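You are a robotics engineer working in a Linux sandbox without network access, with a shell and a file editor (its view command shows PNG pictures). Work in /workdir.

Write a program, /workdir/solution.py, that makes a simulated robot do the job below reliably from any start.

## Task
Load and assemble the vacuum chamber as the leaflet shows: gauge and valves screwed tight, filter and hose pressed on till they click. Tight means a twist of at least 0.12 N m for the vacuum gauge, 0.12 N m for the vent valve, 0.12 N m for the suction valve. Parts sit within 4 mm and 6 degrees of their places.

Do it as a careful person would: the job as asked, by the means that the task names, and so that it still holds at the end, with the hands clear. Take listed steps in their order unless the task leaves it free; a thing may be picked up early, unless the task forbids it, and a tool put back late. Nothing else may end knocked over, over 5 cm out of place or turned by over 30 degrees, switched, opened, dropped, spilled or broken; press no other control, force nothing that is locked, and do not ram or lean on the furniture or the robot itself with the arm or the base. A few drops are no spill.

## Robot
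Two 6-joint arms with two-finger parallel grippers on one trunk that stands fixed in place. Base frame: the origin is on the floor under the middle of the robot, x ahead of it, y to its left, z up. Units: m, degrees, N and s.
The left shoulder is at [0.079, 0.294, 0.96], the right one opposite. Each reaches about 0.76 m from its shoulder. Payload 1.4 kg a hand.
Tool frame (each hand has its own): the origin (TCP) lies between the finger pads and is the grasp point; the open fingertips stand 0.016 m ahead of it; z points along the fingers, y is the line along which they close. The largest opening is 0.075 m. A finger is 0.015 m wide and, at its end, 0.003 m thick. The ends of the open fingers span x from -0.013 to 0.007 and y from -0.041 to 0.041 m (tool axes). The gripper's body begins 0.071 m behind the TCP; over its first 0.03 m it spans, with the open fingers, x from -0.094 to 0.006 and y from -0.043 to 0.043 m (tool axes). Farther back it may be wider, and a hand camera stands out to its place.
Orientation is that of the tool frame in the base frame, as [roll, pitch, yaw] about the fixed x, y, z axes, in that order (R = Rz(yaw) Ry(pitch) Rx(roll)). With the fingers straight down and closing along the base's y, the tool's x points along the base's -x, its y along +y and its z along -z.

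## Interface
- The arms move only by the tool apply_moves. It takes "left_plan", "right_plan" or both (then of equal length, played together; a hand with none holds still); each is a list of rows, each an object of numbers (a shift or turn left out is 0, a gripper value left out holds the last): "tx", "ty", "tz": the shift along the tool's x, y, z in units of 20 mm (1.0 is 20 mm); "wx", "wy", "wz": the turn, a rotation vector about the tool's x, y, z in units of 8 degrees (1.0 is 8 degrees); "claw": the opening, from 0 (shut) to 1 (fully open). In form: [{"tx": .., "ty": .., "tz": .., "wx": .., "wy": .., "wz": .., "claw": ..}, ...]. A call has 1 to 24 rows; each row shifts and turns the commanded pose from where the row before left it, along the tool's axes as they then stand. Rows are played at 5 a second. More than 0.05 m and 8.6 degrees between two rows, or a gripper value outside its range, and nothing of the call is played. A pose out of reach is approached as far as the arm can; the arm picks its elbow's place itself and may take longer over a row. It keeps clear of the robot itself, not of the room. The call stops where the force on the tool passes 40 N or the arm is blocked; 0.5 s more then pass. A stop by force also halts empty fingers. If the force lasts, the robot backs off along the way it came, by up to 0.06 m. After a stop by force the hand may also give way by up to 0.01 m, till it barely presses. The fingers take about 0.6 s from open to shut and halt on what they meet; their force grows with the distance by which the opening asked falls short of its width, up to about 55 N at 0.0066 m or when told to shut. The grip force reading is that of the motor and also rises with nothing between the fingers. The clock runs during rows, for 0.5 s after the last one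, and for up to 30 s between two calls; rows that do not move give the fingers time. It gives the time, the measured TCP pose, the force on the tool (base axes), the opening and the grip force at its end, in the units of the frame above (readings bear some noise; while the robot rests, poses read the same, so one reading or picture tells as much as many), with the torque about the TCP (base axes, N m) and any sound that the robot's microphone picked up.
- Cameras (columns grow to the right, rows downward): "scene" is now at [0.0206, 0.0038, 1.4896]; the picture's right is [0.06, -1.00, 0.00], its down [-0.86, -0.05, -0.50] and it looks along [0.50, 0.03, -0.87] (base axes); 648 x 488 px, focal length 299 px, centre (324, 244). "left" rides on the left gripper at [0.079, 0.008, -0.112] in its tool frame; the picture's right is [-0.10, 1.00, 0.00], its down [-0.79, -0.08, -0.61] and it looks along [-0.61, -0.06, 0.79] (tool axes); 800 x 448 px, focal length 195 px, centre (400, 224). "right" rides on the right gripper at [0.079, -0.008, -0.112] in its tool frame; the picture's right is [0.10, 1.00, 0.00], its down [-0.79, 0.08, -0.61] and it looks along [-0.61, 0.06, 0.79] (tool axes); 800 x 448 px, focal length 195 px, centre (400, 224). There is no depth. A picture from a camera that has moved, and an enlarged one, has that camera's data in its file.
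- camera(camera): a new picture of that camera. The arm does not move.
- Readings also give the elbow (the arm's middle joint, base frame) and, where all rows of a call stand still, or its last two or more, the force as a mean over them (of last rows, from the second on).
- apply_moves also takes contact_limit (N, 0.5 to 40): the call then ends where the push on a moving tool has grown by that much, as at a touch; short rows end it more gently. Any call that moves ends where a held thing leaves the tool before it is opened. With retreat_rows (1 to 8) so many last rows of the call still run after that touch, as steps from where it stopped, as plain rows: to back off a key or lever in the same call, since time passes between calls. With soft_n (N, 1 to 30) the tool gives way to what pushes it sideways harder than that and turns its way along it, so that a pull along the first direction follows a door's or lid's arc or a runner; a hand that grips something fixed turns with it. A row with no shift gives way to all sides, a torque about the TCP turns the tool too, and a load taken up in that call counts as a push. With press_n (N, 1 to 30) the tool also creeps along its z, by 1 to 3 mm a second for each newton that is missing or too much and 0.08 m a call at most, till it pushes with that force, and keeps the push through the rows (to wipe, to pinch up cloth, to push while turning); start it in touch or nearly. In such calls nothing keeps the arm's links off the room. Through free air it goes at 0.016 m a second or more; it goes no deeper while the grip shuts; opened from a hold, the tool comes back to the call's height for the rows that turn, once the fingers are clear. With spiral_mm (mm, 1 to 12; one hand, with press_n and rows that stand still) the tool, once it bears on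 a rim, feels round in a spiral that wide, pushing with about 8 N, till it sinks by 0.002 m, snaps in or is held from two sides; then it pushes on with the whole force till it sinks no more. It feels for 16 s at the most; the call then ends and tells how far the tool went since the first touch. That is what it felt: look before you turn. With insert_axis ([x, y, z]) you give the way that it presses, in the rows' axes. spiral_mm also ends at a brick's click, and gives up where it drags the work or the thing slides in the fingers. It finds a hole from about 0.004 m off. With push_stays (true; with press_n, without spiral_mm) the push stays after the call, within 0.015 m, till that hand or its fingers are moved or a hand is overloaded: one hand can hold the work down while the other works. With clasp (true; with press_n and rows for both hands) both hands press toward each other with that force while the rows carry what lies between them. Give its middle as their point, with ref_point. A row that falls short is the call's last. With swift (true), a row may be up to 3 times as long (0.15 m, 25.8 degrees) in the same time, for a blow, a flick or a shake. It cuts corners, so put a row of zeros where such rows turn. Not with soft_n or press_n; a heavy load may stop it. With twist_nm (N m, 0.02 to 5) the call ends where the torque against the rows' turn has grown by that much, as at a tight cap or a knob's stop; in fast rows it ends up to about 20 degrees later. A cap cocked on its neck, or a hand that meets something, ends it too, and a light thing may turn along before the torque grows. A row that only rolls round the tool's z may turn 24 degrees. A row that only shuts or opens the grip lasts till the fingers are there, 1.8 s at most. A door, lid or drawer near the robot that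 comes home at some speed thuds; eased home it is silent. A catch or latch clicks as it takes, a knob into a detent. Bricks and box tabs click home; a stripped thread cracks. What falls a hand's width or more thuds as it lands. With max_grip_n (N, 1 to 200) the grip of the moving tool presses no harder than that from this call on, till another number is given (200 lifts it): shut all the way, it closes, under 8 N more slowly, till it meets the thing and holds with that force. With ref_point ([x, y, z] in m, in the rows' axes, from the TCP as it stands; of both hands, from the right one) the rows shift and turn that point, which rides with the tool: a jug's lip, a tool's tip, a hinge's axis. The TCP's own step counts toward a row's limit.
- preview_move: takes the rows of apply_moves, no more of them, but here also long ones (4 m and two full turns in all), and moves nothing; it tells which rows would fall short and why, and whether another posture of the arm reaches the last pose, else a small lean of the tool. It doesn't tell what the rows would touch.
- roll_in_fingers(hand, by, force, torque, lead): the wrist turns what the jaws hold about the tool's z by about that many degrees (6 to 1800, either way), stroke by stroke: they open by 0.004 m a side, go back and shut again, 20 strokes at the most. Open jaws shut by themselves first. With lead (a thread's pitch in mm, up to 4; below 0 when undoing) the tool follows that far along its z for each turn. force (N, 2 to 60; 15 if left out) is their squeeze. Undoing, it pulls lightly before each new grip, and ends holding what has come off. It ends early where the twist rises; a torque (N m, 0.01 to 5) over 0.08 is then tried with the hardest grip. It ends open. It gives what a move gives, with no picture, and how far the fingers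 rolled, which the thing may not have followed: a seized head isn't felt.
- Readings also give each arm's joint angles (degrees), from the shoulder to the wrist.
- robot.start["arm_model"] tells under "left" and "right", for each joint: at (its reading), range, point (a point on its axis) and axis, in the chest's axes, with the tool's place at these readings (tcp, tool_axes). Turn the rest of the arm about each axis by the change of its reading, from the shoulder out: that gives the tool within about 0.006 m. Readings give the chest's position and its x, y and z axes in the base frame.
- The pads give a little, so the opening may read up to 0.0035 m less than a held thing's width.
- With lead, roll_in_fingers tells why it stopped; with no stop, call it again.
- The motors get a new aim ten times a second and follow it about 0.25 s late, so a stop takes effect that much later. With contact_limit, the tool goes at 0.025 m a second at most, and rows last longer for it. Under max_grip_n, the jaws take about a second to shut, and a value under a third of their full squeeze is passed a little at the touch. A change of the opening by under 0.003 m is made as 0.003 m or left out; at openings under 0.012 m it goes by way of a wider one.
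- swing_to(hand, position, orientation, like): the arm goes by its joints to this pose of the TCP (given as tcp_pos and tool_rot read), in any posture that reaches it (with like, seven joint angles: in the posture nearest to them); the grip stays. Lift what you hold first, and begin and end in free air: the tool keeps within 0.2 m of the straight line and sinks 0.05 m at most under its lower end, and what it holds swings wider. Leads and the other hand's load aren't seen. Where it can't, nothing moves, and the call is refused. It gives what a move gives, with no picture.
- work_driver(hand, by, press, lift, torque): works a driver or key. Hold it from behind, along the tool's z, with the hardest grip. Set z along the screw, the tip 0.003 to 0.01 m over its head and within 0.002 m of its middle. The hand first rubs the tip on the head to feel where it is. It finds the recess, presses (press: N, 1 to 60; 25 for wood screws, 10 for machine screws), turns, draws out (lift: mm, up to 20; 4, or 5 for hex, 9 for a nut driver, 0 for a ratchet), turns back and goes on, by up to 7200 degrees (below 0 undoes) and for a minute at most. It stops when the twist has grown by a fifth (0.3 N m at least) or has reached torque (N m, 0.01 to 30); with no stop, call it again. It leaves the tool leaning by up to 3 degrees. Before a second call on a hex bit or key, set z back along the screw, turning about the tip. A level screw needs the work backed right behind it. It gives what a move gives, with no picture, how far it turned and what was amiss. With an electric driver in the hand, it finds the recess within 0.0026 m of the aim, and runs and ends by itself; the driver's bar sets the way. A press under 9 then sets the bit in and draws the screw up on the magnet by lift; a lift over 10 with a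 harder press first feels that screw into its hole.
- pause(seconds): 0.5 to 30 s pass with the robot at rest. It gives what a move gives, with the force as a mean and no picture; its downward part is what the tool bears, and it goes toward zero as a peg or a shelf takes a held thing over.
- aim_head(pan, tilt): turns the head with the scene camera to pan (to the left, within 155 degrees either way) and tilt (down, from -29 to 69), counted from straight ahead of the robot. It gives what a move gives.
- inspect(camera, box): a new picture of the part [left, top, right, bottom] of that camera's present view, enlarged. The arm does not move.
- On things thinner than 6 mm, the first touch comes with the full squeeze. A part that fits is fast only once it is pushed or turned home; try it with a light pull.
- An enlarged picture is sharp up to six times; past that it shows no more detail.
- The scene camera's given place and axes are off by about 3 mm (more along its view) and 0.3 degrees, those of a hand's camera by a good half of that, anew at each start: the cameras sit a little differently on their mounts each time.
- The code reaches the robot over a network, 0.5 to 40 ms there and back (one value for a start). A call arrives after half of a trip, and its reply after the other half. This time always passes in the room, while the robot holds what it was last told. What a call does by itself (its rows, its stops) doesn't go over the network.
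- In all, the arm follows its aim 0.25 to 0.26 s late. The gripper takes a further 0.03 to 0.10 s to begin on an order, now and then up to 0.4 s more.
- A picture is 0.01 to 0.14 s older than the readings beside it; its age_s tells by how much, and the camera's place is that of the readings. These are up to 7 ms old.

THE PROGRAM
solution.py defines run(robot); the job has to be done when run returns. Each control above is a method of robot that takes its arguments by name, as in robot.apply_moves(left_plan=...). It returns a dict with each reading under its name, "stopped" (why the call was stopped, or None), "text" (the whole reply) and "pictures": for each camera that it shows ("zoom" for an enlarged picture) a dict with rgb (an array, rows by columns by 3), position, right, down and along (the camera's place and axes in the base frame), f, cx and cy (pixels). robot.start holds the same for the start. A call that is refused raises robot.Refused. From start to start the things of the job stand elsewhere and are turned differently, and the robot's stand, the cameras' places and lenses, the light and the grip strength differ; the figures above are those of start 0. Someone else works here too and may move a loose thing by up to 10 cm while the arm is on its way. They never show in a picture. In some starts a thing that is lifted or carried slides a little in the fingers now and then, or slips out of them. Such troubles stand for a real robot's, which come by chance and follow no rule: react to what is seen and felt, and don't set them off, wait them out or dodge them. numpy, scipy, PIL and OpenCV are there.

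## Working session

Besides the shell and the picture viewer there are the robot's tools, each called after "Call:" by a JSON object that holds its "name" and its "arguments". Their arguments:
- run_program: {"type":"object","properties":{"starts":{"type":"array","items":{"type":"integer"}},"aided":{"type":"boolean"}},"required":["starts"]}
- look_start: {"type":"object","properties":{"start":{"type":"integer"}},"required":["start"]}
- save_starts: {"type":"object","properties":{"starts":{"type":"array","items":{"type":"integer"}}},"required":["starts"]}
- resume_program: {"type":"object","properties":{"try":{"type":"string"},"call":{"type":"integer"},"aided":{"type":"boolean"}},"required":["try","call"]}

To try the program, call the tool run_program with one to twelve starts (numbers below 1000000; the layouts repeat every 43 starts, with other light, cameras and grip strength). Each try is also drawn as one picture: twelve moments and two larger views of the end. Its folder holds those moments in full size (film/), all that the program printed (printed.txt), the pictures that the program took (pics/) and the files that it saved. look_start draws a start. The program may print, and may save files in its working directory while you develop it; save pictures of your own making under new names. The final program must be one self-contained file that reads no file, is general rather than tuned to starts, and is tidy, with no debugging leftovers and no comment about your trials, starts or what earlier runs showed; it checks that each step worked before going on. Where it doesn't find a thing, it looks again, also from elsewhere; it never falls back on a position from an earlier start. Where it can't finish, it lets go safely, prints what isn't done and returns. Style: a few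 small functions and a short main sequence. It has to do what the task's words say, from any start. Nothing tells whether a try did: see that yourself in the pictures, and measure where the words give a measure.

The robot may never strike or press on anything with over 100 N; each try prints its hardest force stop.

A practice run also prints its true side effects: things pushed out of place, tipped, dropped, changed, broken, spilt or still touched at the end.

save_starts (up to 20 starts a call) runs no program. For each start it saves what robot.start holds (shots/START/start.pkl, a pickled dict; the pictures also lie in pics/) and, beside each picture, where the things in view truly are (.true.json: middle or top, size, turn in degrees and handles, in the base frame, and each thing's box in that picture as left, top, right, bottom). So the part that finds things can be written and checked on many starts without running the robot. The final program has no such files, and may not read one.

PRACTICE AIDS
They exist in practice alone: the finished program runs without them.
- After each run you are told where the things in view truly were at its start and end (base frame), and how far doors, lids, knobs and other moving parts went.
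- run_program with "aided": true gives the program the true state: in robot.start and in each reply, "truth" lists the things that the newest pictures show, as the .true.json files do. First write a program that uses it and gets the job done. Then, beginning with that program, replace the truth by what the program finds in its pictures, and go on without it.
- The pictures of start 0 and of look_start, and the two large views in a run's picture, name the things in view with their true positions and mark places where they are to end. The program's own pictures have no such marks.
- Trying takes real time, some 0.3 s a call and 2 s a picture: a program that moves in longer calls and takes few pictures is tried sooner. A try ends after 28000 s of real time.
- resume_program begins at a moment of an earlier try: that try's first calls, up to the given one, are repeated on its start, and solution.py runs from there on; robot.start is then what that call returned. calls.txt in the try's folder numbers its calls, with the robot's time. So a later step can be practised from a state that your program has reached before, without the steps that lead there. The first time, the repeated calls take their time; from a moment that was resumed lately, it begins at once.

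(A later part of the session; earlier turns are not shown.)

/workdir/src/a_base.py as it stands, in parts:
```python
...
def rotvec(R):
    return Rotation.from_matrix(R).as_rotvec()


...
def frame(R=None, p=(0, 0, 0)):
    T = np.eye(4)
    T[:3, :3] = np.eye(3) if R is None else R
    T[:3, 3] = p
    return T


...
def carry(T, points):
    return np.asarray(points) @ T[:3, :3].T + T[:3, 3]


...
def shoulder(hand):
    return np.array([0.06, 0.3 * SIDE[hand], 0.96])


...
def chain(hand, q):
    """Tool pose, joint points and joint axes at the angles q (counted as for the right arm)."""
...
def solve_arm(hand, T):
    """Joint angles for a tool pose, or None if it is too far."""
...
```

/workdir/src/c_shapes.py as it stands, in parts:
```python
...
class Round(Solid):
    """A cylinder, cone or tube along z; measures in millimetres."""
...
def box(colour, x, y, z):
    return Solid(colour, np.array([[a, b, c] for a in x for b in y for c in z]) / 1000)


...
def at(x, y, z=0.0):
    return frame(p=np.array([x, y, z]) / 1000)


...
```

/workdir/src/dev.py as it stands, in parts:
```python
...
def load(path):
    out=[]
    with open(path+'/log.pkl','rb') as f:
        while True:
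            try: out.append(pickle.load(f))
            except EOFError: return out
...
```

```bash
cd /workdir; cat t4.py t5.py t6.py t7.py refine.py mont.py solution.py; cat start0/pics/000_scene.json | head -50; ls shots/0 shots/0/pics; cat shots/0/pics/*scene*.true.json
```

```text
import sys; sys.path.insert(0,'src')
from e_parts import *
from dev import *
from mont import mont
SH={'chamber pot':POT,'cup carrier':CARRIER,'silicone cup':CUP,'rim gasket':GASKET,'chamber lid':LID,'fittings holder':HOLDER}
def bodies(path):
    return [Body(frame(turn(UP,t['yaw']),[*t['centre'][:2],TABLE]),SH[t['name']],name=t['name']) for t in load(path)[0]['reply']['truth'] if t['name'] in SH]
if __name__=='__main__':
    path='runs/006_start0'; P=pics(path); B=bodies(path)
    Z=[p for p in P if p['kind']=='zoom']
    cam=Picture(Z[0]).camera; cam.doubt=spread(0.3,0.3,3,5); T0=cam.T
    V=[Picture(p,cam) for p in Z[:6]]
    t=time.time(); O=fit(V,B,reaches=(20,10,5,3)); print(time.time()-t,gap(T0,cam.T))
    mont([draw(v,O,gain=1.3) for v in V],'v/a.png',3,0.9)
from t4 import *
import pickle
GRIP=[box('black',(-94,6),(-60,60),(-200,-71))]+[Solid('black',np.array([[x,s*y,z] for x,y,z in [(-13,37,16),(7,37,16),(-13,42,16),(7,42,16),(-80,37,-71),(6,37,-71),(-80,65,-71),(6,65,-71)]])/1000) for s in (1,-1)]
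def toolpose(st,h): return frame(Rotation.from_euler('xyz',st[h+'_tool_rot'],degrees=True).as_matrix(),st[h+'_tcp_pos'])
def coarse(v,B,blk):
    O=[Outline(v,b,[*blk,*B]) for b in B]; O=[o for o in O if len(o.local)]
    X=np.vstack([o.points() for o in O]); N=np.vstack([o.normals() for o in O]); C=unit(np.vstack([o.contrast for o in O]))
    m=cv2.GaussianBlur(v.maps,(0,0),2.0); keep=v.maps; v.maps=m; T0=v.camera.T; best=[]
    for a in np.arange(-7,7.1,0.7):
      for b in np.arange(-7,7.1,0.7):
        for c in (-4,-2,0,2,4):
            v.camera.T=T0@frame(rot(np.radians([a,b,c]))); u=v.project(X)
            g=v.sample((u+2*N)[None])[0]-v.sample((u-2*N)[None])[0]
            best.append((np.tanh((g*C).sum(1)*3).sum(),a,b,c))
    _,a,b,c=max(best); v.camera.T=T0@frame(rot(np.radians([a,b,c]))); v.maps=keep
def solve(path):
    P=pics(path); B=bodies(path)
    Z=[p for p in P if p['kind']=='zoom' and p['cam']=='scene' and p['tag'].rstrip('0123456789') in SH]
    cam=Picture(Z[0]).camera; cam.doubt=spread(0.3,0.3,3,5)
    V=[Picture(p,cam) for p in Z]; fit(V,B,reaches=(20,10,5,3))
    for b in B: b.doubt=spread(0,1,1,0)
    cam.doubt=spread(); fit(V,B,reaches=(6,3,2))
    for b in B: b.doubt=spread()
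    out=[];ims=[]
    for p in P:
        if p['kind'] not in SIDE: continue
        h=p['kind']; v=Picture(p); tool=toolpose(p['state'],h); mount=inv(tool)@v.camera.T
        blk=[Body(tool,GRIP)]
        coarse(v,B,blk); v.camera.doubt=spread(3,3,10,10)
        for rr in ((12,8),(5,3,2)):
            blk[0].T=v.camera.T@inv(mount); O=fit([v],B,blk,rr)
        true=v.camera.T@inv(mount); q=solve_arm(h,tool); qt=solve_arm(h,true)
        ag=sum(o.agreement()*len(o.local) for o in O)/sum(len(o.local) for o in O)
        print(h[0],p['n'],'%.2f'%ag,q.round(0),'dq',None if qt is None else (qt-q).round(2),'dp',((true-tool)[:3,3]*1000).round(1),'dR',np.degrees(rotvec(true[:3,:3]@tool[:3,:3].T)).round(1))
        out.append((h,tool,true,p['n'],v.camera.T)); ims.append(draw(v,O,gain=1.3))
    pickle.dump((out,[(b.name,b.T) for b in B],cam.T),open(path+'/cams.pkl','wb'))
    return ims
if __name__=='__main__':
    ims=solve(sys.argv[1]); mont(ims[2:8],'v/a.png',2,1)
from t5 import *
def bundle(path,extra=()):
    P=pics(path); B=bodies(path)
    cam=None; V=[]; hands=[]
    for p in P[3:]:
        if p['cam']=='scene' and p['kind']=='zoom':
            v=Picture(p,cam); cam=v.camera; v.tag=p['tag']; v.blk=[]; v.cam='scene'; V.append(v)
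    cam.doubt=spread(0.3,0.3,3,5); fit(V,B,reaches=(20,10,5,3))
    for b in B: b.doubt=spread(0,1,1,0)
    cam.doubt=spread(); fit(V,B,reaches=(6,3,2))
    for b in B: b.doubt=spread()
    for i,p in enumerate(P):
        if p['kind'] not in SIDE or i<3: continue
        h=p['kind']; v=Picture(p); tool=toolpose(p['state'],h); mount=inv(tool)@v.camera.T
        blk=[Body(tool,GRIP)]; vs=[v]
        if i+1<len(P) and P[i+1]['kind']=='zoom' and P[i+1]['cam']==h: vs.append(Picture(P[i+1],v.camera))
        prev=[x for x in hands if x[0]==h]
        if prev: 
            v.camera.T=frame(prev[-1][2][:3,:3]@prev[-1][1][:3,:3].T@tool[:3,:3],tool[:3,3]+(prev[-1][2]-prev[-1][1])[:3,3])@mount; blk[0].T=v.camera.T@inv(mount)
        else: coarse(v,B,blk)
        v.camera.doubt=spread(3,3,10,10)
        for rr,w in (((16,12,8),vs[:1]),((5,3),vs[:1]),((5,3,2),vs)):
            blk[0].T=v.camera.T@inv(mount); O=fit(w,B,blk,rr)
        ag=sum(o.agreement()*len(o.local) for o in O)/max(1,sum(len(o.local) for o in O))
        if ag<0.3: print('bad',p['n'],ag); continue
        hands.append((h,tool,v.camera.T@inv(mount),p['n'],ag))
        for x in vs: x.tag=p['tag']; x.blk=blk; x.cam=h; V.append(x)
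    return B,V,hands
def hough(body,V,rs,zs,place=np.eye(4)):
    R,Z=np.meshgrid(rs,zs); acc=np.zeros(R.shape); cnt=1e-6
    T=body.T@place
    for v in V:
        dist=length(body.middle-v.camera.p)
        if v.f/dist<1300: continue
        for a in range(0,360,8):
            e=heading(a); X=carry(T,(R[...,None]*e+Z[...,None]*UP)/1000); u=v.project(X)
            if not v.inside(u).all(): continue
            t=unit(v.project(X+1e-4*T[:3,:3]@heading(a+90))-u); n=t[...,::-1]*[1,-1]
            g=np.linalg.norm(v.sample(u+0.7*n)-v.sample(u-0.7*n),axis=2)
            acc+=np.tanh(g*6); cnt+=1
    return acc/cnt
def show(H,rs,zs,name):
    im=cv2.applyColorMap(np.uint8(255*np.clip((H-H.min())/(np.ptp(H)+1e-9),0,1)),cv2.COLORMAP_INFERNO)
    k=min(400/im.shape[0],400/im.shape[1]); im=cv2.resize(im[::-1],None,fx=k,fy=k)
    mx=(H==ndimage.maximum_filter(H,7))&(H>H.mean()+0.8*H.std())
    print(name,'(r,z)',[(round(float(rs[j]),1),round(float(zs[i]),1),round(float(H[i,j]),2)) for i,j in sorted(zip(*np.nonzero(mx)),key=lambda x:-H[x])[:7]])
    cv2.putText(im,name,(3,15),0,0.5,(255,255,255)); return im
if __name__=='__main__':
    ims=[]
    for path in sys.argv[1:]:
        B,V,hands=bundle(path); pickle.dump(hands,open(path+'/hands.pkl','wb')); pickle.dump((B,V),open('/tmp/'+path.split('/')[-1]+'.pkl','wb'))
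        b={x.name:x for x in B}; ar=lambda a,b:np.arange(a,b,0.2)
        for name,n,rs,zs,pl in (('pot top','chamber pot',ar(72,86),ar(78,92),at(0,0)),('pot bot','chamber pot',ar(72,86),ar(-4,10),at(0,0)),('gasket','rim gasket',ar(70,90),ar(-3,18),at(0,0)),('lid','chamber lid',ar(66,90),ar(-3,22),at(0,0)),('knob','chamber lid',ar(6,18),ar(10,45),at(0,0)),('carr','cup carrier',ar(70,80),ar(-3,8),at(0,0)),('post','cup carrier',ar(2,12),ar(60,72),at(0,0)),('ring','cup carrier',ar(15,27),ar(0,18),at(42,0)),('cup','silicone cup',ar(12,26),ar(-3,62),at(0,0))):
            ims.append(show(hough(b[n],V,rs,zs,pl),rs,zs,name))
    mont(ims[:9],'v/a.png',5,0.8)
from refine import *
def build(pb,pfl,cz,cpr,rx,ro,ri,rz,cr0,cr1,cro,cri,clz,clr,gi,gz,gs,l0,l1,kr,kz,kr1,py,px,py2,dr,dz,sz,s1,s2,s3,hz):
    ports={'black':(0,py,s1),'blue':(-px,py2,s2),'red':(px,py2,s3)}
    return {'chamber pot':[Round('steel',2,pfl,79.9),Round('steel',pfl,84.7,80,bore=pb),Round('white',84.7,85,80,bore=pb)],
     'cup carrier':[Round('green',0.5,cz,75),Round('green',cz,64.5,cpr)]+[Round('green',cz,rz,ro,bore=ri,place=at(x,0)) for x in (-rx,rx)],
     'silicone cup':[Round('grey',0,57.7,cr0,cr1,bore=cr0-1.3),Round('white',57.7,58,cro,bore=cri),Round('purple',clz-1,clz,clr)],
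     'rim gasket':[Round('red',0,gz,86.5,bore=gs),Round('red',gz,15,86.5,bore=gi)],
     'chamber lid':[Round('glass',l0,l1,86),Round('black',l1,kz,kr),Round('black',kz,41,kr,kr1)]+[s for c,(x,y,r) in ports.items() for s in (Round(c,l1,dz,dr,place=at(x,y)),Round('brass',dz,sz,r,place=at(x,y)))],
     'fittings holder':[box('wood',(-135,135),(-30,30),(0,hz))]}
par=dict(pb=77.7,pfl=5,cz=3,cpr=7.8,rx=42,ro=23,ri=20.5,rz=14,cr0=17.5,cr1=21,cro=21.7,cri=20,clz=42,clr=18.6,gi=73.5,gz=11.5,gs=81,l0=5.8,l1=15,kr=12.8,kz=38,kr1=11.2,py=54,px=47,py2=-27,dr=14,dz=18,sz=26,s1=3.5,s2=5.5,s3=4.5,hz=16)
sets=[pickle.load(open(f'/tmp/008_start{s}.pkl','rb')) for s in (4,29)]
for B,V in sets:
    for b in B: b.doubt=spread(0,2,1,0)
    for v in V:
        if v.cam=='scene': v.camera.doubt=spread(0.3,0.3,3,5)
par=refine(sets,build,par,7,(8,6,5,4,3,3,2))
ims=[]
for s,(B,V) in zip((4,29),sets):
    pickle.dump((B,V),open(f'/tmp/008_start{s}.pkl','wb'))
    print([(b.name[-4:],(b.p*1000).round(1)[:2].tolist(),round(bearing(b.T[:3,0]),1)) for b in B])
B,V=sets[0]
for n,k in (('chamber lid',2),('chamber lid',4),('cup carrier',2),('hose coupler',3)):
    v=[v for v in V if v.tag==n][k]; ims.append(draw(v,[Outline(v,b,[*v.blk,*B]) for b in B],gain=1.3))
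mont(ims,'v/a.png',2,1)
"""joint refinement of shape parameters, bodies and cameras"""
from t6 import *
def refine(sets,build,par,iters=5,reach=(5,4,3,3,2),prior=3.0):
    names=list(par)
    for it in range(iters):
        S=build(**par); SD=[build(**{**par,n:par[n]+0.002}) for n in names]
        Hs=np.eye(len(names))/prior**2; gs=np.zeros(len(names)); back=[]
        for B,V in sets:
            for b in B:
                if b.name in S: b.solids=S[b.name]
            movers=list({id(b):b for b in [*B,*(v.camera for v in V)] if b.doubt.any()}.values()); col={id(b):6*i for i,b in enumerate(movers)}
            n=6*len(movers); d=np.concatenate([b.doubt for b in movers]); H=np.zeros((n+len(names),)*2); g=np.zeros(len(H)); H[:n,:n]=np.eye(n)
            for v in V:
                for b in B:
                    if not v.inside(v.project(b.middle),-v.f*b.radius/length(b.middle-v.camera.p)): continue
                    o=Outline(v,b,[*v.blk,*B])
                    if len(o.local)<5: continue
                    r=reach[min(it,len(reach)-1)]; off,cl=o.offsets(r); sl=o.slopes(); X=o.points(); J=np.zeros((len(X),len(H)))
                    for m,s in ((b,1),(v.camera,-1)):
                        if id(m) in col: J[:,col[id(m)]:col[id(m)]+6]=s*np.c_[np.cross(X-m.middle,sl),sl]*m.doubt
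                    if b.name in S:
                        eye=carry(inv(b.T),v.camera.p); base=np.vstack([e for s in b.solids for e in s.edges(eye,o.spacing)])
                        for k,sd in enumerate(SD):
                            if all(np.array_equal(x.corners,y.corners) and getattr(x,'wall',0)==getattr(y,'wall',0) for x,y in zip(sd[b.name],b.solids)): continue
                            e=np.vstack([e for s in sd[b.name] for e in s.edges(eye,o.spacing)])
                            if len(e)==len(base): J[:,n+k]=((((e-base)[o.which,:3]/0.002).clip(-0.003,0.003)@b.T[:3,:3].T)*sl).sum(1)
                    w=o.weight*cl/(1+(2.5*off/r)**2)**2/(0.7*r)**2
                    H+=J.T@(J*w[:,None]); g+=J.T@(w*off)
            Hi=np.linalg.inv(H[:n,:n]); Hs+=H[n:,n:]-H[n:,:n]@Hi@H[:n,n:]; gs+=g[n:]-H[n:,:n]@Hi@g[:n]; back.append((movers,Hi,H[:n,n:],g[:n],d))
        st=np.linalg.solve(Hs,gs)
        for movers,Hi,C,g,d in back:
            for b,t in zip(movers,((Hi@(g-C@st))*d).reshape(-1,6)): b.nudge(t)
        for n_,s in zip(names,st): par[n_]+=float(np.clip(s,-1.5,1.5))
    sd=np.sqrt(np.diag(np.linalg.inv(Hs)))
    print(' '.join(f'{n}={par[n]:.2f}({s:.2f})' for n,s in zip(names,sd)))
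    return par
import sys, cv2, numpy as np
def mont(files, out, cols=2, scale=1.0):
    ims=[cv2.imread(f) if isinstance(f,str) else f for f in files]
    ims=[cv2.resize(i,None,fx=scale,fy=scale,interpolation=cv2.INTER_CUBIC if scale>1 else cv2.INTER_AREA) if scale!=1 else i for i in ims]
    h=max(i.shape[0] for i in ims); w=max(i.shape[1] for i in ims)
    rows=(len(ims)+cols-1)//cols
    M=np.zeros((rows*h,cols*w,3),np.uint8)
    for k,i in enumerate(ims):
        M[(k//cols)*h:(k//cols)*h+i.shape[0],(k%cols)*w:(k%cols)*w+i.shape[1]]=i
    cv2.imwrite(out,M)
if __name__=='__main__':
    mont(sys.argv[4:],sys.argv[1],int(sys.argv[2]),float(sys.argv[3]))
import sys; sys.path.insert(0,'/workdir/src')
from e_parts import *
from dev import *
def zoom(robot,cam,p,X,k=6):
    v=Picture(p); u=v.project(np.array(X)); w=v.size/k/2
    u=np.clip(u,w,v.size-w)
    return robot.inspect(camera=cam,box=[int(x) for x in (*(u-w),*(u+w))])
def PARK(h): return np.array([65*SIDE[h],0,100,65,90,0.])
def run(robot):
    robot=Log(robot)
    truth={t['name']:np.array(t['centre']) for i,t in enumerate(robot.start['truth'])}
    A={h:Arm(robot,h) for h in SIDE}
    park={h:tool_down([0.17,0.56*SIDE[h],1.03],yaw=60*SIDE[h]) for h in SIDE}
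    for h in SIDE: A[h].by_joints(PARK(h))
    robot.aim_head(pan=0,tilt=60)
    p=robot.camera(camera='scene')['pictures']['scene']
    for n,c in truth.items():
        robot.tag=n
        if 'vacuum hose' not in n: zoom(robot,'scene',p,c)
    for h,names in (('right',['chamber lid','vent valve','air filter','vacuum gauge']),('left',['hose coupler','rim gasket','cup carrier','chamber pot'])):
        a=A[h]
        for n in names:
            c=truth[n]; out=bearing(c-shoulder(h))
            for yaw,pitch in ((0,38),(-50,20),(50,20),(0,-10)):
                T=tool_down([0,0,0],out+yaw,pitch)
                T[:3,3]=[c[0],c[1],c[2]+(0.09 if n=='chamber pot' else 0.06 if pitch<30 else 0.07)]
                if n in('rim gasket','cup carrier','chamber lid'): T[:3,3]+=0.03*heading(out+yaw)+0.02*UP
                if joint_room(solve_arm(h,T))<1: continue
                print(a.by_joints(raised(h,a.aim,0.04),raised(h,T,0.04),solve_arm(h,T)),end=' '); robot.tag=n
                w=robot.camera(camera=h)['pictures'][h]
                zoom(robot,h,w,c,1.8 if n in('rim gasket','cup carrier','chamber lid','chamber pot') else 4)
        a.by_joints(raised(h,a.aim,0.08),PARK(h))
{"position": [0.0206, 0.0038, 1.4896], "right": [0.057, -0.9984, 0.0], "down": [-0.8642, -0.0494, -0.5007], "along": [0.4999, 0.0285, -0.8656], "f": 298.7, "cx": 324.0, "cy": 244.0, "age_s": 0.034}shots/0:
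pics
start.pkl

shots/0/pics:
000_left.json
000_left.png
000_left.true.json
000_right.json
000_right.png
000_right.true.json
000_scene.json
000_scene.png
000_scene.true.json
{"time_s": 0.0, "things": [{"name": "chamber pot", "centre": [0.442, 0.027, 0.782], "size": [0.16, 0.16, 0.085], "yaw": -92.0, "tilt": 0, "foot_top_z": [0.74, 0.825], "box": [296, 208, 357, 273]}, {"name": "cup carrier", "centre": [0.348, 0.217, 0.774], "size": [0.15, 0.15, 0.068], "yaw": 102.0, "tilt": 0, "foot_top_z": [0.74, 0.808], "box": [227, 250, 283, 301]}, {"name": "silicone cup", "centre": [0.383, 0.438, 0.769], "size": [0.043, 0.043, 0.058], "yaw": 147.0, "tilt": 0, "foot_top_z": [0.74, 0.798], "box": [162, 241, 186, 265]}, {"name": "silicone cup", "centre": [0.309, -0.06, 0.769], "size": [0.043, 0.043, 0.058], "yaw": 124.0, "tilt": 0, "foot_top_z": [0.74, 0.798], "box": [349, 277, 368, 300]}, {"name": "rim gasket", "centre": [0.567, 0.249, 0.747], "size": [0.173, 0.173, 0.015], "yaw": -91.0, "tilt": 0, "foot_top_z": [0.74, 0.755], "box": [229, 187, 285, 233]}, {"name": "chamber lid", "centre": [0.377, -0.215, 0.76], "size": [0.172, 0.172, 0.041], "yaw": 85.0, "tilt": 0, "foot_top_z": [0.74, 0.781], "box": [382, 243, 448, 303]}, {"name": "vacuum gauge", "centre": [0.621, 0.072, 0.764], "size": [0.048, 0.048, 0.048], "yaw": -149.0, "tilt": 0, "foot_top_z": [0.74, 0.788], "box": [307, 183, 323, 201]}, {"name": "vent valve", "centre": [0.636, -0.146, 0.75], "size": [0.024, 0.026, 0.054], "yaw": -26.0, "tilt": 91, "foot_top_z": [0.733, 0.767], "box": [376, 190, 393, 201]}, {"name": "suction valve", "centre": [0.614, -0.382, 0.756], "size": [0.024, 0.026, 0.054], "yaw": -19.0, "tilt": 79, "foot_top_z": [0.739, 0.773], "box": [457, 196, 467, 210]}, {"name": "air filter", "centre": [0.519, -0.394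, 0.749], "size": [0.018, 0.018, 0.034], "yaw": 116.0, "tilt": 92, "foot_top_z": [0.739, 0.758], "box": [465, 227, 478, 236]}, {"name": "hose coupler", "centre": [0.433, 0.371, 0.757], "size": [0.022, 0.022, 0.033], "yaw": 164.0, "tilt": 90, "foot_top_z": [0.745, 0.769], "box": [198, 238, 213, 248]}, {"name": "vacuum hose", "centre": [0.551, 0.272, 0.758], "corners": [[0.754, 0.178, 0.815], [0.38, 0.371, 0.749], [0.353, 0.308, 0.746], [0.684, 0.144, 0.788]], "top_z": 0.815, "box": [200, 149, 296, 273]}, {"name": "fittings holder", "centre": [0.564, -0.257, 0.752], "size": [0.27, 0.06, 0.024], "yaw": -92.0, "tilt": 0, "foot_top_z": [0.74, 0.764], "box": [377, 204, 470, 229]}]}
```

View /workdir/start0/pics/000_scene.png

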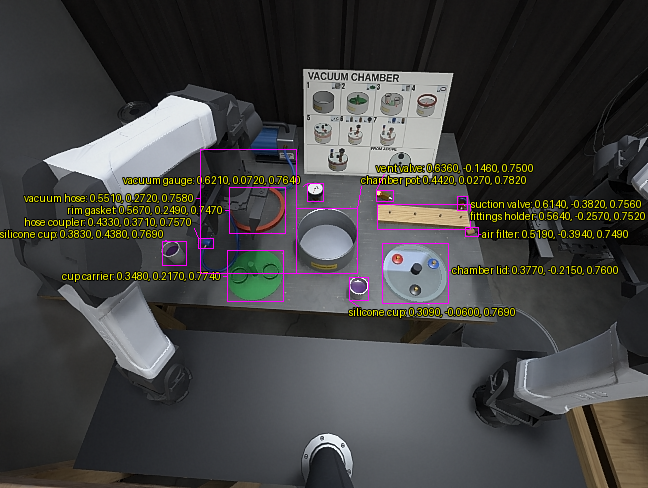

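```bash
cd /workdir; cat > src/e_parts.py <<'EOF'
from d_fit import *

TABLE = 0.74
POT = [Round('steel', 2, 6, 79.9), Round('steel', 6, 84.7, 80, bore=77.3), Round('white', 84.7, 85, 80, bore=77.3)]
CARRIER = [Round('green', 0.5, 3.8, 75), Round('green', 3.8, 64.5, 7.7), Round('green', 64.5, 68, 7.7, 6.5)] + [
    Round('green', 3.8, 13.3, 22.3, bore=20.2, place=at(x, 0)) for x in (-42, 42)]
CUP = [Round('grey', 0, 57.7, 18, 22.1, bore=16.7), Round('white', 57.7, 58, 22.6, bore=20.8), Round('purple', 39, 40, 19.3)]
GASKET = [Round('red', 0, 10.5, 86.5, bore=82), Round('red', 10.5, 15, 86.5, bore=73.7)]
PORTS = {'black': (0, 56.2, 3.6), 'blue': (-48.8, -28.2, 5.5), 'red': (48.8, -28.2, 4.5)}
LID = [Round('glass', 6.4, 16.8, 86), Round('black', 16.8, 38, 12.5), Round('black', 38, 41, 12.5, 11.2)] + [
    s for c, (x, y, r) in PORTS.items() for s in (Round(c, 16.8, 20.5, 14.8, place=at(x, y)), Round('brass', 20.5, 27.6, r, place=at(x, y)))]
HOLDER = [box('wood', (-135, 135), (-30, 30), (0, 15))]
EOF
ls runs/*/; for s in 0 4 23; do python t5.py runs/006_start$s; done
```

```text
runs/001_start0/:
calls.txt
film
film.png
pics
printed.txt
solution.py

runs/003_start6/:
pics

runs/005_start0/:
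calls.txt
film
film.png
pics
printed.txt
solution.py

runs/006_start0/:
calls.txt
cams.pkl
film
film.png
log.pkl
pics
printed.txt
solution.py

runs/006_start23/:
calls.txt
film
film.png
log.pkl
pics
printed.txt
solution.py

runs/006_start4/:
calls.txt
film
film.png
log.pkl
pics
printed.txt
solution.py

runs/007_start4/:
calls.txt
film
film.png
log.pkl
pics
printed.txt
solution.py

runs/008_start29/:
calls.txt
film
film.png
hands.pkl
log.pkl
pics
printed.txt
solution.py

runs/008_start4/:
calls.txt
film
film.png
hands.pkl
log.pkl
pics
printed.txt
solution.py
r 0 0.68 [-22.   6. 100.  74.  91. -22.] dq [ 0.06 -0.45 -0.17 -0.16  0.38 -0.19] dp [ 0.9 -1.4  2.5] dR [-0.6 -0.6  0.2]
l 0 0.64 [-16.  14.  90.  75.  90. -16.] dq [-0.24  3.9  -4.34  4.72 -2.13  3.13] dp [0.9 7.3 0.6] dR [ 3.2  3.6 -3.4]
r 18 0.69 [20. 36. 63. 81. 90. 20.] dq [ 0.25 -0.36  0.31 -0.69  0.63  0.16] dp [1.6 0.6 0.6] dR [-0.3 -0.9  0.1]
r 20 0.72 [ 26.  17. 100.  64.  90.  26.] dq [ 0.12 -0.06 -0.19 -0.19  0.58  0.03] dp [ 2.1 -0.1  0.7] dR [-0.3 -0.7  0.1]
r 22 0.69 [ 4. 30. 80. 70. 90.  4.] dq [ 0.23 -0.57  0.4  -0.71  0.56 -0.12] dp [ 1.5 -0.2  1.4] dR [-0.5 -0.9  0.3]
r 24 0.63 [ 27.  34.  74.  72.  90. -43.] dq [ 0.42  0.29 -0.62 -0.03  0.84  0.25] dp [2.3 1.8 1. ] dR [-0.6 -0.7  0.2]
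r 26 0.63 [16. 28. 85. 68. 90. 86.] dq [ 0.19 -0.42  0.48 -0.61  0.44 -0.27] dp [0.2 0.  0.2] dR [-0.3 -0.6  0.5]
r 28 0.70 [ 25.  12. 108.  33. 102.  23.] dq [ 0.24 -0.24 -0.18  0.29  0.45 -0.09] dp [-0.1  0.2  2.3] dR [-0.4 -0.3  0.1]
r 30 0.77 [ 24.  12. 115.  -6. 110.  13.] dq [ 0.78  1.1  -0.94 -0.3   0.64  0.37] dp [ 2.8  6.9 -1.1] dR [ 0.1 -0.3  0.1]
r 32 0.68 [ 10.   7. 113.  29.  49. -48.] dq [ 0.7  -0.67  0.27 -0.31  1.24  0.15] dp [-0.5  1.5  1.6] dR [-0.9 -0.8 -0. ]
r 34 0.67 [ 3. 37. 78. 79. 52. 67.] dq [ 0.31 -0.97  1.05 -1.43  0.7  -0.2 ] dp [-0.9  0.6 -0.7] dR [-0.6 -1.5  0.6]
r 36 0.69 [20. 38. 62. 81. 90. 20.] dq [ 0.18 -0.31  0.33 -0.68  0.59  0.21] dp [1.7 0.3 0.1] dR [-0.3 -0.8 -0. ]
l 39 0.62 [-20.  37.  62.  80.  90. -21.] dq [-0.06  4.4  -6.36  5.98 -2.19  3.29] dp [ 0.4  8.8 -1.2] dR [ 3.4  3.1 -3.4]
l 41 0.61 [-26.  17. 100.  64.  91. -26.] dq [ 0.3   3.52 -3.78  4.61 -2.39  3.64] dp [ 1.6 11.5 -0.6] dR [ 3.9  3.  -3.5]
l 43 0.63 [-4. 30. 80. 70. 90. -4.] dq [-0.9   3.74 -5.27  5.39 -1.89  2.55] dp [-0.7  1.8  1.1] dR [ 2.1  3.7 -3.5]
l 45 0.70 [-16.  28.  84.  68.  90. -86.] dq [ 0.55  2.36 -2.82  3.84 -1.44  4.52] dp [-4.9  9.9 -3.3] dR [ 2.1  2.9 -4. ]
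l 47 0.63 [-27.  35.  73.  72.  90.  43.] dq [ 0.57  4.42 -5.87  6.04 -2.13  4.05] dp [ 5.  11.2 -1.3] dR [ 3.8  3.3 -3.6]
l 49 0.18 [-26.  12. 108.  33.  78. -22.] dq [ 0.08  2.89 -4.    5.35 -1.7  -2.15] dp [-0.7  4.7 -2.6] dR [2.2 3.1 2.7]
l 51 0.42 [-24.  12. 115.  -6.  70. -13.] dq [-1.15  5.42 -7.46  8.2  -6.88 -2.23] dp [  8.6   4.3 -12.1] dR [4.2 3.9 5.7]
l 53 0.63 [-10.   7. 112.  30. 131.  48.] dq [-0.39  3.14 -3.27  5.   -2.25  3.4 ] dp [  0.7   4.5 -11.4] dR [ 3.6  2.1 -1.6]
l 55 0.60 [ -3.  36.  79.  79. 128. -67.] dq [-1.19  3.46 -6.1   5.77 -2.27  1.93] dp [-0.5 -2.8  0.1] dR [ 1.9  1.9 -3.3]
l 57 0.62 [-20.  38.  62.  81.  90. -21.] dq [-0.17  4.38 -6.26  6.02 -2.24  3.21] dp [-0.5  8.4 -1.3] dR [ 3.4  3.2 -3.5]
r 0 0.57 [-20.   6. 100.  74.  91. -20.] dq [ 0.78  1.16 -2.93  3.13 -0.51 -3.19] dp [1.8 2.2 8. ] dR [1.  1.1 4. ]
l 0 0.65 [-10.   5. 100.  74.  90. -10.] dq [-1.48 -1.63  0.68 -0.31 -2.55  1.44] dp [-1.9  2.4  3.7] dR [ 2.3 -1.7 -2.9]
r 18 0.61 [20. 37. 63. 80. 90. 21.] dq [ 0.38  1.96 -4.22  3.46  0.17 -3.58] dp [ 0.4 -0.4  5.3] dR [-0.6  1.1  4. ]
r 20 0.66 [ 26.  17. 100.  64.  90.  26.] dq [ 0.06  1.45 -2.77  3.01  0.05 -3.86] dp [ 0.5 -2.6  5. ] dR [-0.7  1.5  3.9]
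r 22 0.59 [ 4. 30. 80. 69. 90.  5.] dq [ 0.49  1.27 -3.28  3.14 -0.07 -3.74] dp [1.  0.5 6.7] dR [-0.   1.1  4.2]
r 24 0.57 [ 27.  34.  74.  72.  90. -43.] dq [-0.96  1.67 -3.42  3.3  -0.86 -4.77] dp [ 5.1 -4.9  3.8] dR [0.1 1.7 3.8]
r 26 0.67 [16. 28. 84. 69. 90. 86.] dq [ 0.43  2.83 -4.79  4.08 -0.19 -3.81] dp [-0.6  3.1  2.8] dR [-0.3  2.1  4.2]
r 28 0.64 [ 25.  12. 108.  33. 102.  23.] dq [ 0.24  1.11 -1.67  2.44  0.1  -3.93] dp [-2.2 -2.7 -0.9] dR [-2.8  1.7  3.6]
r 30 0.70 [ 24.  13. 115.  -6. 110.  13.] dq [ 0.92  2.61 -4.58  6.59  0.57 -1.94] dp [-0.7  5.  -8.2] dR [-3.9  4.1  1.5]
r 32 0.51 [ 10.   7. 113.  29.  49. -48.] dq [-0.33  1.96 -2.84  3.53 -0.4  -4.77] dp [ 4.4 -2.2 -0.9] dR [-1.3 -0.8  3. ]
r 34 0.58 [ 3. 37. 78. 79. 52. 67.] dq [ 0.54  1.39 -4.16  3.29  0.28 -3.31] dp [1.7 2.2 8. ] dR [ 0.5 -1.5  3.1]
r 36 0.60 [20. 38. 62. 81. 89. 20.] dq [ 0.37  2.14 -4.36  3.7   0.17 -3.56] dp [-0.2 -0.7  4.7] dR [-0.6  1.3  3.9]
l 39 0.58 [-20.  36.  63.  80.  90. -21.] dq [-1.46 -1.73  1.86 -1.32 -2.58  1.4 ] dp [-2.4 -0.5  2.8] dR [ 2.  -2.  -2.8]
l 41 0.61 [-26.  17.  99.  64.  90. -26.] dq [-1.7  -1.49  1.13 -0.75 -2.68  1.21] dp [-2.3  0.9  1.9] dR [ 1.9 -2.2 -2.9]
l 43 0.63 [-4. 30. 81. 69. 90. -4.] dq [-1.38 -2.24  2.05 -1.14 -2.6   1.48] dp [-3.4  0.4  4.9] dR [ 2.5 -1.5 -2.8]
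l 45 0.80 [-16.  28.  85.  68.  90. -86.] dq [-1.37 -2.14  2.05 -1.41 -1.94  1.62] dp [-5.4 -2.   3.3] dR [ 1.4 -2.  -3. ]
l 47 0.62 [-27.  35.  73.  72.  90.  43.] dq [-0.87 -1.47  1.6  -1.5  -2.5   1.91] dp [2.5 1.3 4. ] dR [ 1.6 -2.3 -2.8]
l 49 0.70 [-25.  12. 108.  33.  78. -22.] dq [-1.82 -0.98  0.32  0.45 -2.71  1.44] dp [-4.3 -1.8  4.9] dR [ 2.8 -1.3 -1.8]
r 0 0.60 [-29.   5. 101.  74.  91. -29.] dq [ 1.67  3.79 -5.09  5.83  0.23  5.6 ] dp [ 2.7 10.5  7.7] dR [ 1.7  4.1 -3.9]
l 0 0.72 [-30.  14.  89.  76.  90. -30.] dq [ 0.78  2.75 -3.31  3.26 -0.66  2.43] dp [4.  6.5 0.9] dR [ 1.9  2.1 -1.7]
r 18 0.69 [21. 36. 63. 80. 90. 21.] dq [-0.7   5.24 -8.71  7.69  0.73  3.25] dp [ 2.1 -4.1  3.2] dR [-2.2  3.7 -3.9]
r 20 0.68 [ 26.  17. 100.  64.  90.  26.] dq [-1.31  3.65 -4.96  5.9   0.77  2.74] dp [ 2.6 -6.7  4.1] dR [-2.8  3.8 -4. ]
r 22 0.66 [ 5. 30. 81. 69. 90.  5.] dq [ 0.04  4.13 -6.59  6.5   0.58  3.81] dp [0.5 1.5 4.2] dR [-1.   3.9 -3.8]
r 24 0.63 [ 27.  33.  74.  72.  90. -43.] dq [-1.33  4.56 -7.41  7.69  0.58  2.52] dp [ -0.  -10.2   4.1] dR [-2.7  4.  -3.8]
r 26 0.65 [16. 28. 84. 69. 90. 86.] dq [-0.59  4.24 -6.29  6.16  0.73  2.81] dp [ 4.9 -4.8 -0.5] dR [-2.   3.7 -3.4]
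r 28 0.66 [ 25.  12. 108.  33. 102.  23.] dq [-1.2   3.08 -3.42  4.77 -0.13  2.73] dp [-0.5 -6.8 -6.9] dR [-0.5  4.  -3.6]
r 30 0.68 [ 24.  12. 116.  -6. 110.  13.] dq [-1.04  2.62 -3.03  4.73 -1.37  3.02] dp [  2.   -2.1 -14.7] dR [ 1.5  4.3 -1.5]
r 32 0.59 [ 10.   7. 113.  29.  49. -48.] dq [-0.65  3.03 -2.85  4.89  0.37  3.02] dp [ -4.9  -4.9 -10.1] dR [-0.4  7.1 -2.8]
r 34 0.64 [ 3. 37. 78. 78. 52. 67.] dq [ 0.14  4.44 -7.65  7.14  0.99  3.87] dp [8.6 0.3 3.1] dR [-2.1  6.2 -2.5]
r 36 0.70 [20. 38. 62. 81. 90. 21.] dq [-0.59  5.4  -8.73  7.87  0.77  3.44] dp [ 1.  -3.7  2.3] dR [-2.4  3.9 -4. ]
l 39 0.70 [-20.  36.  63.  80.  90. -21.] dq [ 0.41  3.06 -4.85  4.09 -0.48  1.96] dp [2.3 5.1 0.8] dR [ 1.2  2.  -1.6]
l 41 0.73 [-26.  17. 100.  64.  90. -26.] dq [ 0.73  2.45 -2.97  3.24 -0.61  2.31] dp [2.6 6.8 0.8] dR [ 1.7  2.2 -1.6]
l 43 0.73 [-4. 29. 81. 69. 90. -5.] dq [-0.28  2.01 -3.15  3.03 -0.23  1.45] dp [0.5 0.  1.8] dR [ 0.4  1.9 -1.7]
l 45 0.76 [-16.  28.  84.  68.  90. -85.] dq [ 0.8   2.44 -3.38  3.52 -0.23  2.5 ] dp [-0.   6.5 -0.9] dR [ 0.8  2.4 -1.7]
l 47 0.67 [-27.  35.  73.  72.  90.  43.] dq [ 0.42  2.92 -4.16  4.04 -0.61  2.2 ] dp [ 3.   5.  -0.3] dR [ 1.7  2.3 -1.8]
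l 49 0.72 [-26.  12. 108.  33.  78. -22.] dq [ 0.2   2.14 -2.15  2.7  -0.24  2.48] dp [-0.3  4.4 -5.1] dR [ 2.5  2.3 -1.9]
l 51 0.73 [-24.  12. 116.  -6.  70. -13.] dq [ 0.33  1.59 -2.12  3.35  0.55  2.44] dp [ 0.7  2.9 -8.2] dR [ 3.   2.7 -1.4]
l 53 0.67 [-10.   7. 113.  29. 131.  48.] dq [ 0.02  1.38 -1.53  2.77 -0.4   2.3 ] dp [-0.7  2.2 -4.6] dR [ 1.4  0.9 -1.3]
l 55 0.68 [ -3.  37.  79.  79. 128. -67.] dq [-0.02  2.01 -3.47  3.16 -0.55  1.71] dp [1.9 1.2 1.3] dR [ 0.2  0.6 -1.5]
l 57 0.70 [-20.  38.  62.  81.  90. -21.] dq [ 0.44  3.26 -5.09  4.17 -0.5   1.92] dp [2.7 5.2 0.4] dR [ 1.2  2.1 -1.5]Traceback (most recent call last):
  File "/workdir/t5.py", line 39, in <module>
    ims=solve(sys.argv[1]); mont(ims[2:8],'v/a.png',2,1)
  File "/workdir/t5.py", line 29, in solve
    coarse(v,B,blk); v.camera.doubt=spread(3,3,10,10)
    ~~~~~~^^^^^^^^^
  File "/workdir/t5.py", line 7, in coarse
    X=np.vstack([o.points() for o in O]); N=np.vstack([o.normals() for o in O]); C=unit(np.vstack([o.contrast for o in O]))
    return _nx.concatenate(arrs, 0, dtype=dtype, casting=casting)
           ~~~~~~~~~~~~~~~^^^^^^^^^^^^^^^^^^^^^^^^^^^^^^^^^^^^^^^
ValueError: need at least one array to concatenate
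```

```bash
cd /workdir; sed -i 's/        coarse(v,B,blk); v.camera.doubt=spread(3,3,10,10)/        try: coarse(v,B,blk)\n        except ValueError: continue\n        v.camera.doubt=spread(3,3,10,10)/; s/out.append((h,tool,true,p\[.n.\],v.camera.T))/out.append((h,tool,true,p["n"],ag))/' t5.py; for s in 0 4 23; do python t5.py runs/006_start$s >/dev/null; done
cat > t8.py <<'EOF'
from t5 import *
data={}
for s in (0,4,23):
    for h,tool,true,n,ag in pickle.load(open(f'runs/006_start{s}/cams.pkl','rb'))[0]:
        if ag>0.5: data.setdefault((f'6_{s}',h),[]).append((tool,true))
for s in (4,29):
    for h,tool,true,n,ag in pickle.load(open(f'runs/008_start{s}/hands.pkl','rb')):
        if ag>0.45: data.setdefault((f'8_{s}',h),[]).append((tool,true))
def grav(h,q):
    T,P,A=chain(h,q)
    m=[(P[1]*.5+P[2]*.5,1.3),(P[2]*.5+P[3]*.5,1.0),(P[4],0.5),(carry(T,[-0.03,0,-0.11]),0.9)]
    first=[1,2,3,5]
    tau=np.zeros(6)
    for (c,w),k in zip(m,first):
        for j in range(k+1): tau[j]+=A[j]@np.cross(c-P[j],[0,0,-9.81*w])
    return tau
def model(x,h,tool,use):
    q=solve_arm(h,tool); a=x[:6]*use[0]; 
    T=chain(h,q+a+use[3]*x[18:24]*grav(h,q))[0]
    S=frame(p=shoulder(h))
    B=S@frame(rot(np.radians(x[6:9])*use[4]),x[9:12]/1000*use[1])@inv(S); E=frame(rot(np.radians(x[12:15])*use[2]),x[15:18]/1000*use[2])
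    return B@T@E
def res(x,h,D,use):
    r=[]
    for tool,true in D:
        M=model(x,h,tool,use); r.append(np.r_[(M-true)[:3,3]*1000,np.degrees(rotvec(M[:3,:3]@true[:3,:3].T))*3])
    return np.array(r)
if __name__=='__main__':
  for (k,h),D in data.items():
    print(k,h,len(D))
    for use in ((1,0,1,0,0),(1,1,1,0,0),(1,1,1,1,0),(1,1,1,1,1)):
        pr=np.r_[[5]*6,[3]*3,[30]*3,[.5]*3,[1.5]*3,[0.5]*6]
        o=least_squares(lambda x:np.r_[res(x,h,D,use).ravel(),x/pr],np.zeros(24),loss='soft_l1')
        r=res(o.x,h,D,use); x=o.x
        print('  ',use,'rms',np.sqrt((r**2).mean(0)).round(1),'a',x[:6].round(1),'B',x[6:12].round(1),'E',x[12:18].round(1),'g',x[18:].round(2) if use[3] else '')
EOF
python t8.py
```

```text
6_0 right 11
   (1, 0, 1, 0, 0) rms [1.1 1.8 1.5 0.5 1.1 0.5] a [ 0.3 -0.3  0.1 -0.4  0.6  0. ] B [-0.  0. -0. -0.  0. -0.] E [-0.   0.1  0.  -0.4 -0.5  0.2] g 
   (1, 1, 1, 0, 0) rms [1.1 1.9 1.5 0.5 1.1 0.6] a [ 0.3 -0.1 -0.1 -0.4  0.6 -0.1] B [-0.   0.   0.  -0.9  0.5  0.3] E [-0.1  0.1  0.  -0.4 -0.5  0.2] g 
   (1, 1, 1, 1, 0) rms [1.2 2.  1.  0.5 0.8 0.5] a [ 0.3 -0.8 -1.7 -0.1  0.6 -0.1] B [ 0.   0.   0.  -1.   0.5 -0.7] E [-0.   0.1  0.  -0.5 -0.6  0.7] g [-0.    0.06  0.32  0.22  0.22 -0.  ]
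   (1, 1, 1, 1, 1) rms [1.2 2.  0.9 0.5 0.7 0.5] a [ 0.1 -0.4 -1.4 -0.2  0.3 -0.1] B [-0.3 -0.2  0.1 -1.4  0.4 -0.5] E [-0.1  0.2  0.1 -0.5 -0.7  0.7] g [ 0.    0.03  0.24  0.23  0.25 -0.  ]
6_0 left 9
   (1, 0, 1, 0, 0) rms [2.4 4.  3.2 1.1 0.7 0.5] a [-0.2  3.  -3.6  4.6 -2.4  3.1] B [ 0.  0.  0. -0.  0.  0.] E [ 0.3  0.2  0.1 -1.9 -0.9 -1.1] g 
   (1, 1, 1, 0, 0) rms [1.4 1.8 1.5 1.1 0.7 0.5] a [-0.7  0.1  1.4  2.6 -2.3  2.6] B [ 0.  -0.   0.  16.9 -0.6  4.3] E [ 0.3  0.1  0.1  1.  -0.9  0.8] g 
   (1, 1, 1, 1, 0) rms [1.1 1.8 1.3 1.1 0.8 0.5] a [-0.7 -1.2  0.5  2.8 -2.2  2.7] B [-0.  -0.  -0.  18.  -1.6  2.5] E [ 0.2  0.1  0.1  1.1 -0.4  1. ] g [-0.    0.11  0.23  0.46 -0.06 -0.  ]
   (1, 1, 1, 1, 1) rms [0.9 1.8 0.5 1.1 0.6 0.7] a [-0.5  0.1  0.2  2.5 -1.   2.9] B [ 1.  -0.9 -0.2 17.6  0.3  4.7] E [ 0.1  0.  -0.   0.9  0.4  1. ] g [-0.    0.07  0.31  0.43  0.08 -0.  ]
6_4 right 11
   (1, 0, 1, 0, 0) rms [1.5 2.7 2.3 0.7 2.7 0.9] a [ 0.2  2.3 -3.   2.5 -0.2 -3.7] B [-0. -0. -0.  0.  0.  0.] E [ 0.1 -0.3 -0.1  2.1  0.8 -4.9] g 
   (1, 1, 1, 0, 0) rms [0.6 1.8 1.2 0.8 2.7 0.9] a [ 0.3  0.6  0.4  1.  -0.2 -3.7] B [-0.  -0.   0.  10.   1.2  5.7] E [ 0.1 -0.4 -0.1  3.3  0.4 -3.3] g 
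   (1, 1, 1, 1, 0) rms [0.5 2.1 1.  0.7 2.  0.9] a [ 0.2  0.6 -1.4  1.4 -0.3 -3.8] B [0.  0.  0.  8.8 1.4 5.4] E [ 0.2 -0.3 -0.1  3.2  0.3 -1.5] g [-0.    0.    0.27  0.48  0.39 -0.  ]
   (1, 1, 1, 1, 1) rms [0.5 2.1 0.7 0.8 1.9 1.2] a [ 0.1  0.8 -1.1  1.3 -0.7 -3.8] B [-0.5  0.   0.   8.3  1.1  5.7] E [ 0.1 -0.3 -0.   3.1  0.1 -1.7] g [ 0.   -0.04  0.19  0.48  0.39 -0.  ]
6_4 left 10
   (1, 0, 1, 0, 0) rms [1.1 1.1 1.6 0.8 1.5 0.4] a [-1.3 -1.5  1.5 -1.5 -2.4  1.7] B [ 0.  0.  0. -0. -0. -0.] E [-0.2  0.3 -0.   2.   0.5 -1.7] g 
   (1, 1, 1, 0, 0) rms [0.7 1.1 1.  0.7 1.1 0.5] a [-0.6 -0.1  1.3 -2.7 -2.5  2.4] B [-0.  -0.   0.  -6.8 -3.4  9. ] E [-0.1  0.2 -0.   2.1  0.5 -0.9] g 
   (1, 1, 1, 1, 0) rms [0.6 1.2 1.  0.6 0.9 0.5] a [-0.5  0.  -0.1 -2.6 -2.4  2.5] B [-0.  -0.  -0.  -7.7 -3.7  9.1] E [-0.1  0.3 -0.   2.1  0.7 -0.2] g [0.   0.   0.24 0.12 0.3  0.  ]
   (1, 1, 1, 1, 1) rms [0.7 1.3 0.4 0.5 0.7 0.5] a [-0.3  0.   0.2 -2.7 -1.7  2.5] B [ 0.8 -0.1 -0.1 -7.4 -2.5  9.6] E [-0.1  0.3 -0.1  2.1  1.  -0.1] g [-0.   -0.02  0.19  0.15  0.34  0.  ]
6_23 right 11
   (1, 0, 1, 0, 0) rms [2.9 5.  3.4 1.  0.7 1.3] a [-0.6  3.9 -4.4  5.   0.7  3.3] B [-0. -0. -0.  0. -0.  0.] E [-0.3  0.  -0.1 -0.   1.2 -5.8] g 
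   (1, 1, 1, 0, 0) rms [1.  0.5 1.3 0.3 1.  0.9] a [ 0.5 -0.   1.8  2.7  0.8  4.3] B [-0.  -0.   0.  20.9 -2.3  5.4] E [-0.3  0.  -0.   1.6  0.9 -2.1] g 
   (1, 1, 1, 1, 0) rms [0.7 0.5 1.2 0.4 0.8 0.8] a [ 0.5 -0.5 -0.3  3.   0.8  4.3] B [-0.  -0.  -0.  20.5 -2.5  5.2] E [-0.3  0.1 -0.   1.4  0.9 -0.9] g [-0.    0.05  0.4   0.05  0.33  0.  ]
   (1, 1, 1, 1, 1) rms [0.8 0.6 1.  0.5 0.7 0.8] a [ 0.3 -0.3 -0.   2.8  0.6  4.3] B [-0.3  0.   0.1 20.2 -2.7  6.1] E [-0.3  0.1 -0.   1.4  0.9 -0.9] g [-0.    0.03  0.35  0.02  0.3   0.  ]
6_23 left 11
   (1, 0, 1, 0, 0) rms [1.6 2.6 2.1 0.6 0.9 1.1] a [ 0.4  2.  -2.   2.4 -0.5  2. ] B [ 0. -0.  0. -0. -0.  0.] E [ 0.1  0.1  0.1 -1.5 -1.1 -3.2] g 
   (1, 1, 1, 0, 0) rms [0.7 1.2 0.8 0.6 1.1 0.9] a [-0.  -0.4  2.   0.9 -0.4  1.7] B [-0.   0.   0.  12.4 -1.   4.3] E [ 0.   0.   0.1 -1.  -1.1 -1. ] g 
   (1, 1, 1, 1, 0) rms [0.6 1.3 0.7 0.6 1.  1. ] a [-0.  -0.3  0.7  1.  -0.4  1.7] B [-0.   0.  -0.  11.4 -0.4  4.7] E [ 0.   0.   0.1 -1.1 -1.  -0. ] g [-0.    0.01  0.2   0.17  0.11  0.  ]
   (1, 1, 1, 1, 1) rms [0.7 1.3 0.6 0.4 0.8 0.4] a [-0.1 -0.2  0.8  1.   0.3  1.6] B [ 0.6 -0.7 -0.  12.1  1.   4.1] E [ 0.   0.1  0.1 -1.1 -0.5 -0.2] g [-0.    0.04  0.2   0.15  0.36  0.  ]
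8_4 right 7
   (1, 0, 1, 0, 0) rms [1.5 1.6 1.5 1.3 1.5 0.7] a [ 0.   0.8 -1.1  1.4 -0.4 -3.9] B [ 0. -0. -0. -0. -0.  0.] E [-0.  -0.4  0.   0.7 -0.4 -3. ] g 
   (1, 1, 1, 0, 0) rms [0.8 1.  0.9 1.  1.5 0.7] a [-0.1  0.2 -0.5  1.9 -0.6 -4. ] B [ 0.   0.  -0.   4.5  0.8 -4.8] E [ 0.1 -0.6 -0.   0.4  0.1 -5.2] g 
   (1, 1, 1, 1, 0) rms [0.8 1.1 0.9 1.  1.4 0.7] a [-0.   0.8 -1.5  1.5 -0.5 -3.9] B [-0.  -0.  -0.   3.7  0.2 -0.1] E [ 0.1 -0.6 -0.   1.   0.1 -2.7] g [-0.   -0.04  0.19  0.39  0.01 -0.  ]
   (1, 1, 1, 1, 1) rms [0.8 0.9 0.9 0.5 1.4 0.7] a [-0.1  2.9 -2.   1.2 -0.7 -4. ] B [-0.  -1.4 -0.   2.7  1.1  2.1] E [-0.  -0.6 -0.   1.5  0.2 -2.6] g [-0.   -0.07  0.27  0.33  0.01 -0.  ]
8_4 left 14
   (1, 0, 1, 0, 0) rms [1.9 2.1 1.6 2.  1.6 2.5] a [-1.1 -0.6  1.4 -2.1 -1.9  2.2] B [ 0.  0. -0.  0. -0.  0.] E [-0.3 -0.2 -0.1  3.1  1.8 -6.1] g 
   (1, 1, 1, 0, 0) rms [1.4 1.7 1.3 2.  1.5 2.5] a [-1.1  0.1  0.7 -2.2 -1.9  2.2] B [-0.   0.  -0.  -4.8  0.4  2.1] E [-0.3 -0.1 -0.1  2.3  1.6 -4.6] g 
   (1, 1, 1, 1, 0) rms [1.3 1.8 1.3 2.  1.2 2.5] a [-1.  -0.6  0.1 -2.1 -1.9  2.3] B [ 0.  -0.   0.  -4.7 -0.1  3.4] E [-0.2 -0.  -0.1  3.1  1.5 -1.5] g [0.   0.04 0.14 0.54 0.07 0.  ]
   (1, 1, 1, 1, 1) rms [1.2 1.8 1.3 1.7 1.1 2.5] a [-0.7  1.2 -1.5 -2.  -2.1  2.4] B [-0.3 -1.3 -0.3 -6.9 -0.5  1.9] E [-0.2  0.2 -0.1  2.8  1.2 -2.1] g [0.   0.01 0.39 0.26 0.08 0.  ]
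8_29 right 15
   (1, 0, 1, 0, 0) rms [1.7 3.  1.6 1.1 1.8 0.9] a [ 0.4 -0.4  1.3 -1.5  1.4 -1. ] B [-0.  0.  0.  0.  0. -0.] E [ 0.3  0.1 -0.  -2.3  0.1 -3.3] g 
   (1, 1, 1, 0, 0) rms [1.5 2.8 1.6 1.1 1.8 0.9] a [ 0.1 -0.4  0.8 -1.1  1.4 -1.4] B [ 0.  -0.  -0.  -1.6  2.2 -2.1] E [ 0.1  0.1 -0.  -2.4  0.1 -3.8] g 
   (1, 1, 1, 1, 0) rms [1.3 2.9 1.8 1.  1.7 0.9] a [ 0.1 -1.5  0.5 -0.8  1.4 -1.3] B [-0.  -0.  -0.  -0.8  2.1 -1.5] E [ 0.2  0.2 -0.  -1.3  0.1 -0.3] g [-0.    0.07  0.06  0.83 -0.01  0.  ]
   (1, 1, 1, 1, 1) rms [1.3 2.9 1.5 0.8 1.7 1. ] a [ 0.1 -0.5  0.2 -0.4  1.1 -1.3] B [-0.2 -1.1  0.  -2.2  2.  -4. ] E [ 0.1  0.2 -0.  -1.3 -0.  -0.6] g [ 0.    0.07  0.03  0.92 -0.01  0.  ]
8_29 left 10
   (1, 0, 1, 0, 0) rms [1.6 1.4 1.3 1.7 0.9 1. ] a [-0.  -0.2  1.3 -2.2 -0.8 -2. ] B [ 0.  0. -0. -0. -0.  0.] E [-0.4 -0.4  0.   1.  -0.6 -5.4] g 
   (1, 1, 1, 0, 0) rms [1.3 1.5 1.  1.7 0.9 1. ] a [-0.  -0.1  0.9 -2.  -0.6 -2.1] B [-0.   0.  -0.  -2.1  1.6 -0.4] E [-0.5 -0.3  0.1  0.5 -1.4 -4.7] g 
   (1, 1, 1, 1, 0) rms [1.4 1.3 0.9 1.5 0.7 1. ] a [-0.1 -0.1  1.9 -1.9 -0.6 -2.1] B [-0.   0.  -0.  -2.   2.1  1. ] E [-0.6 -0.4  0.1  1.3 -1.2 -2.8] g [ 0.    0.01 -0.29  0.79  0.05  0.  ]
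   (1, 1, 1, 1, 1) rms [1.  1.3 1.  1.1 0.6 1. ] a [-0.1  1.2 -0.1 -2.4 -1.2 -2.1] B [-0.6 -0.8 -0.  -3.5  2.3  3.9] E [-0.5 -0.2  0.1  1.7 -1.5 -1.4] g [-0.   -0.02  0.18  0.45  0.05  0.  ]
```

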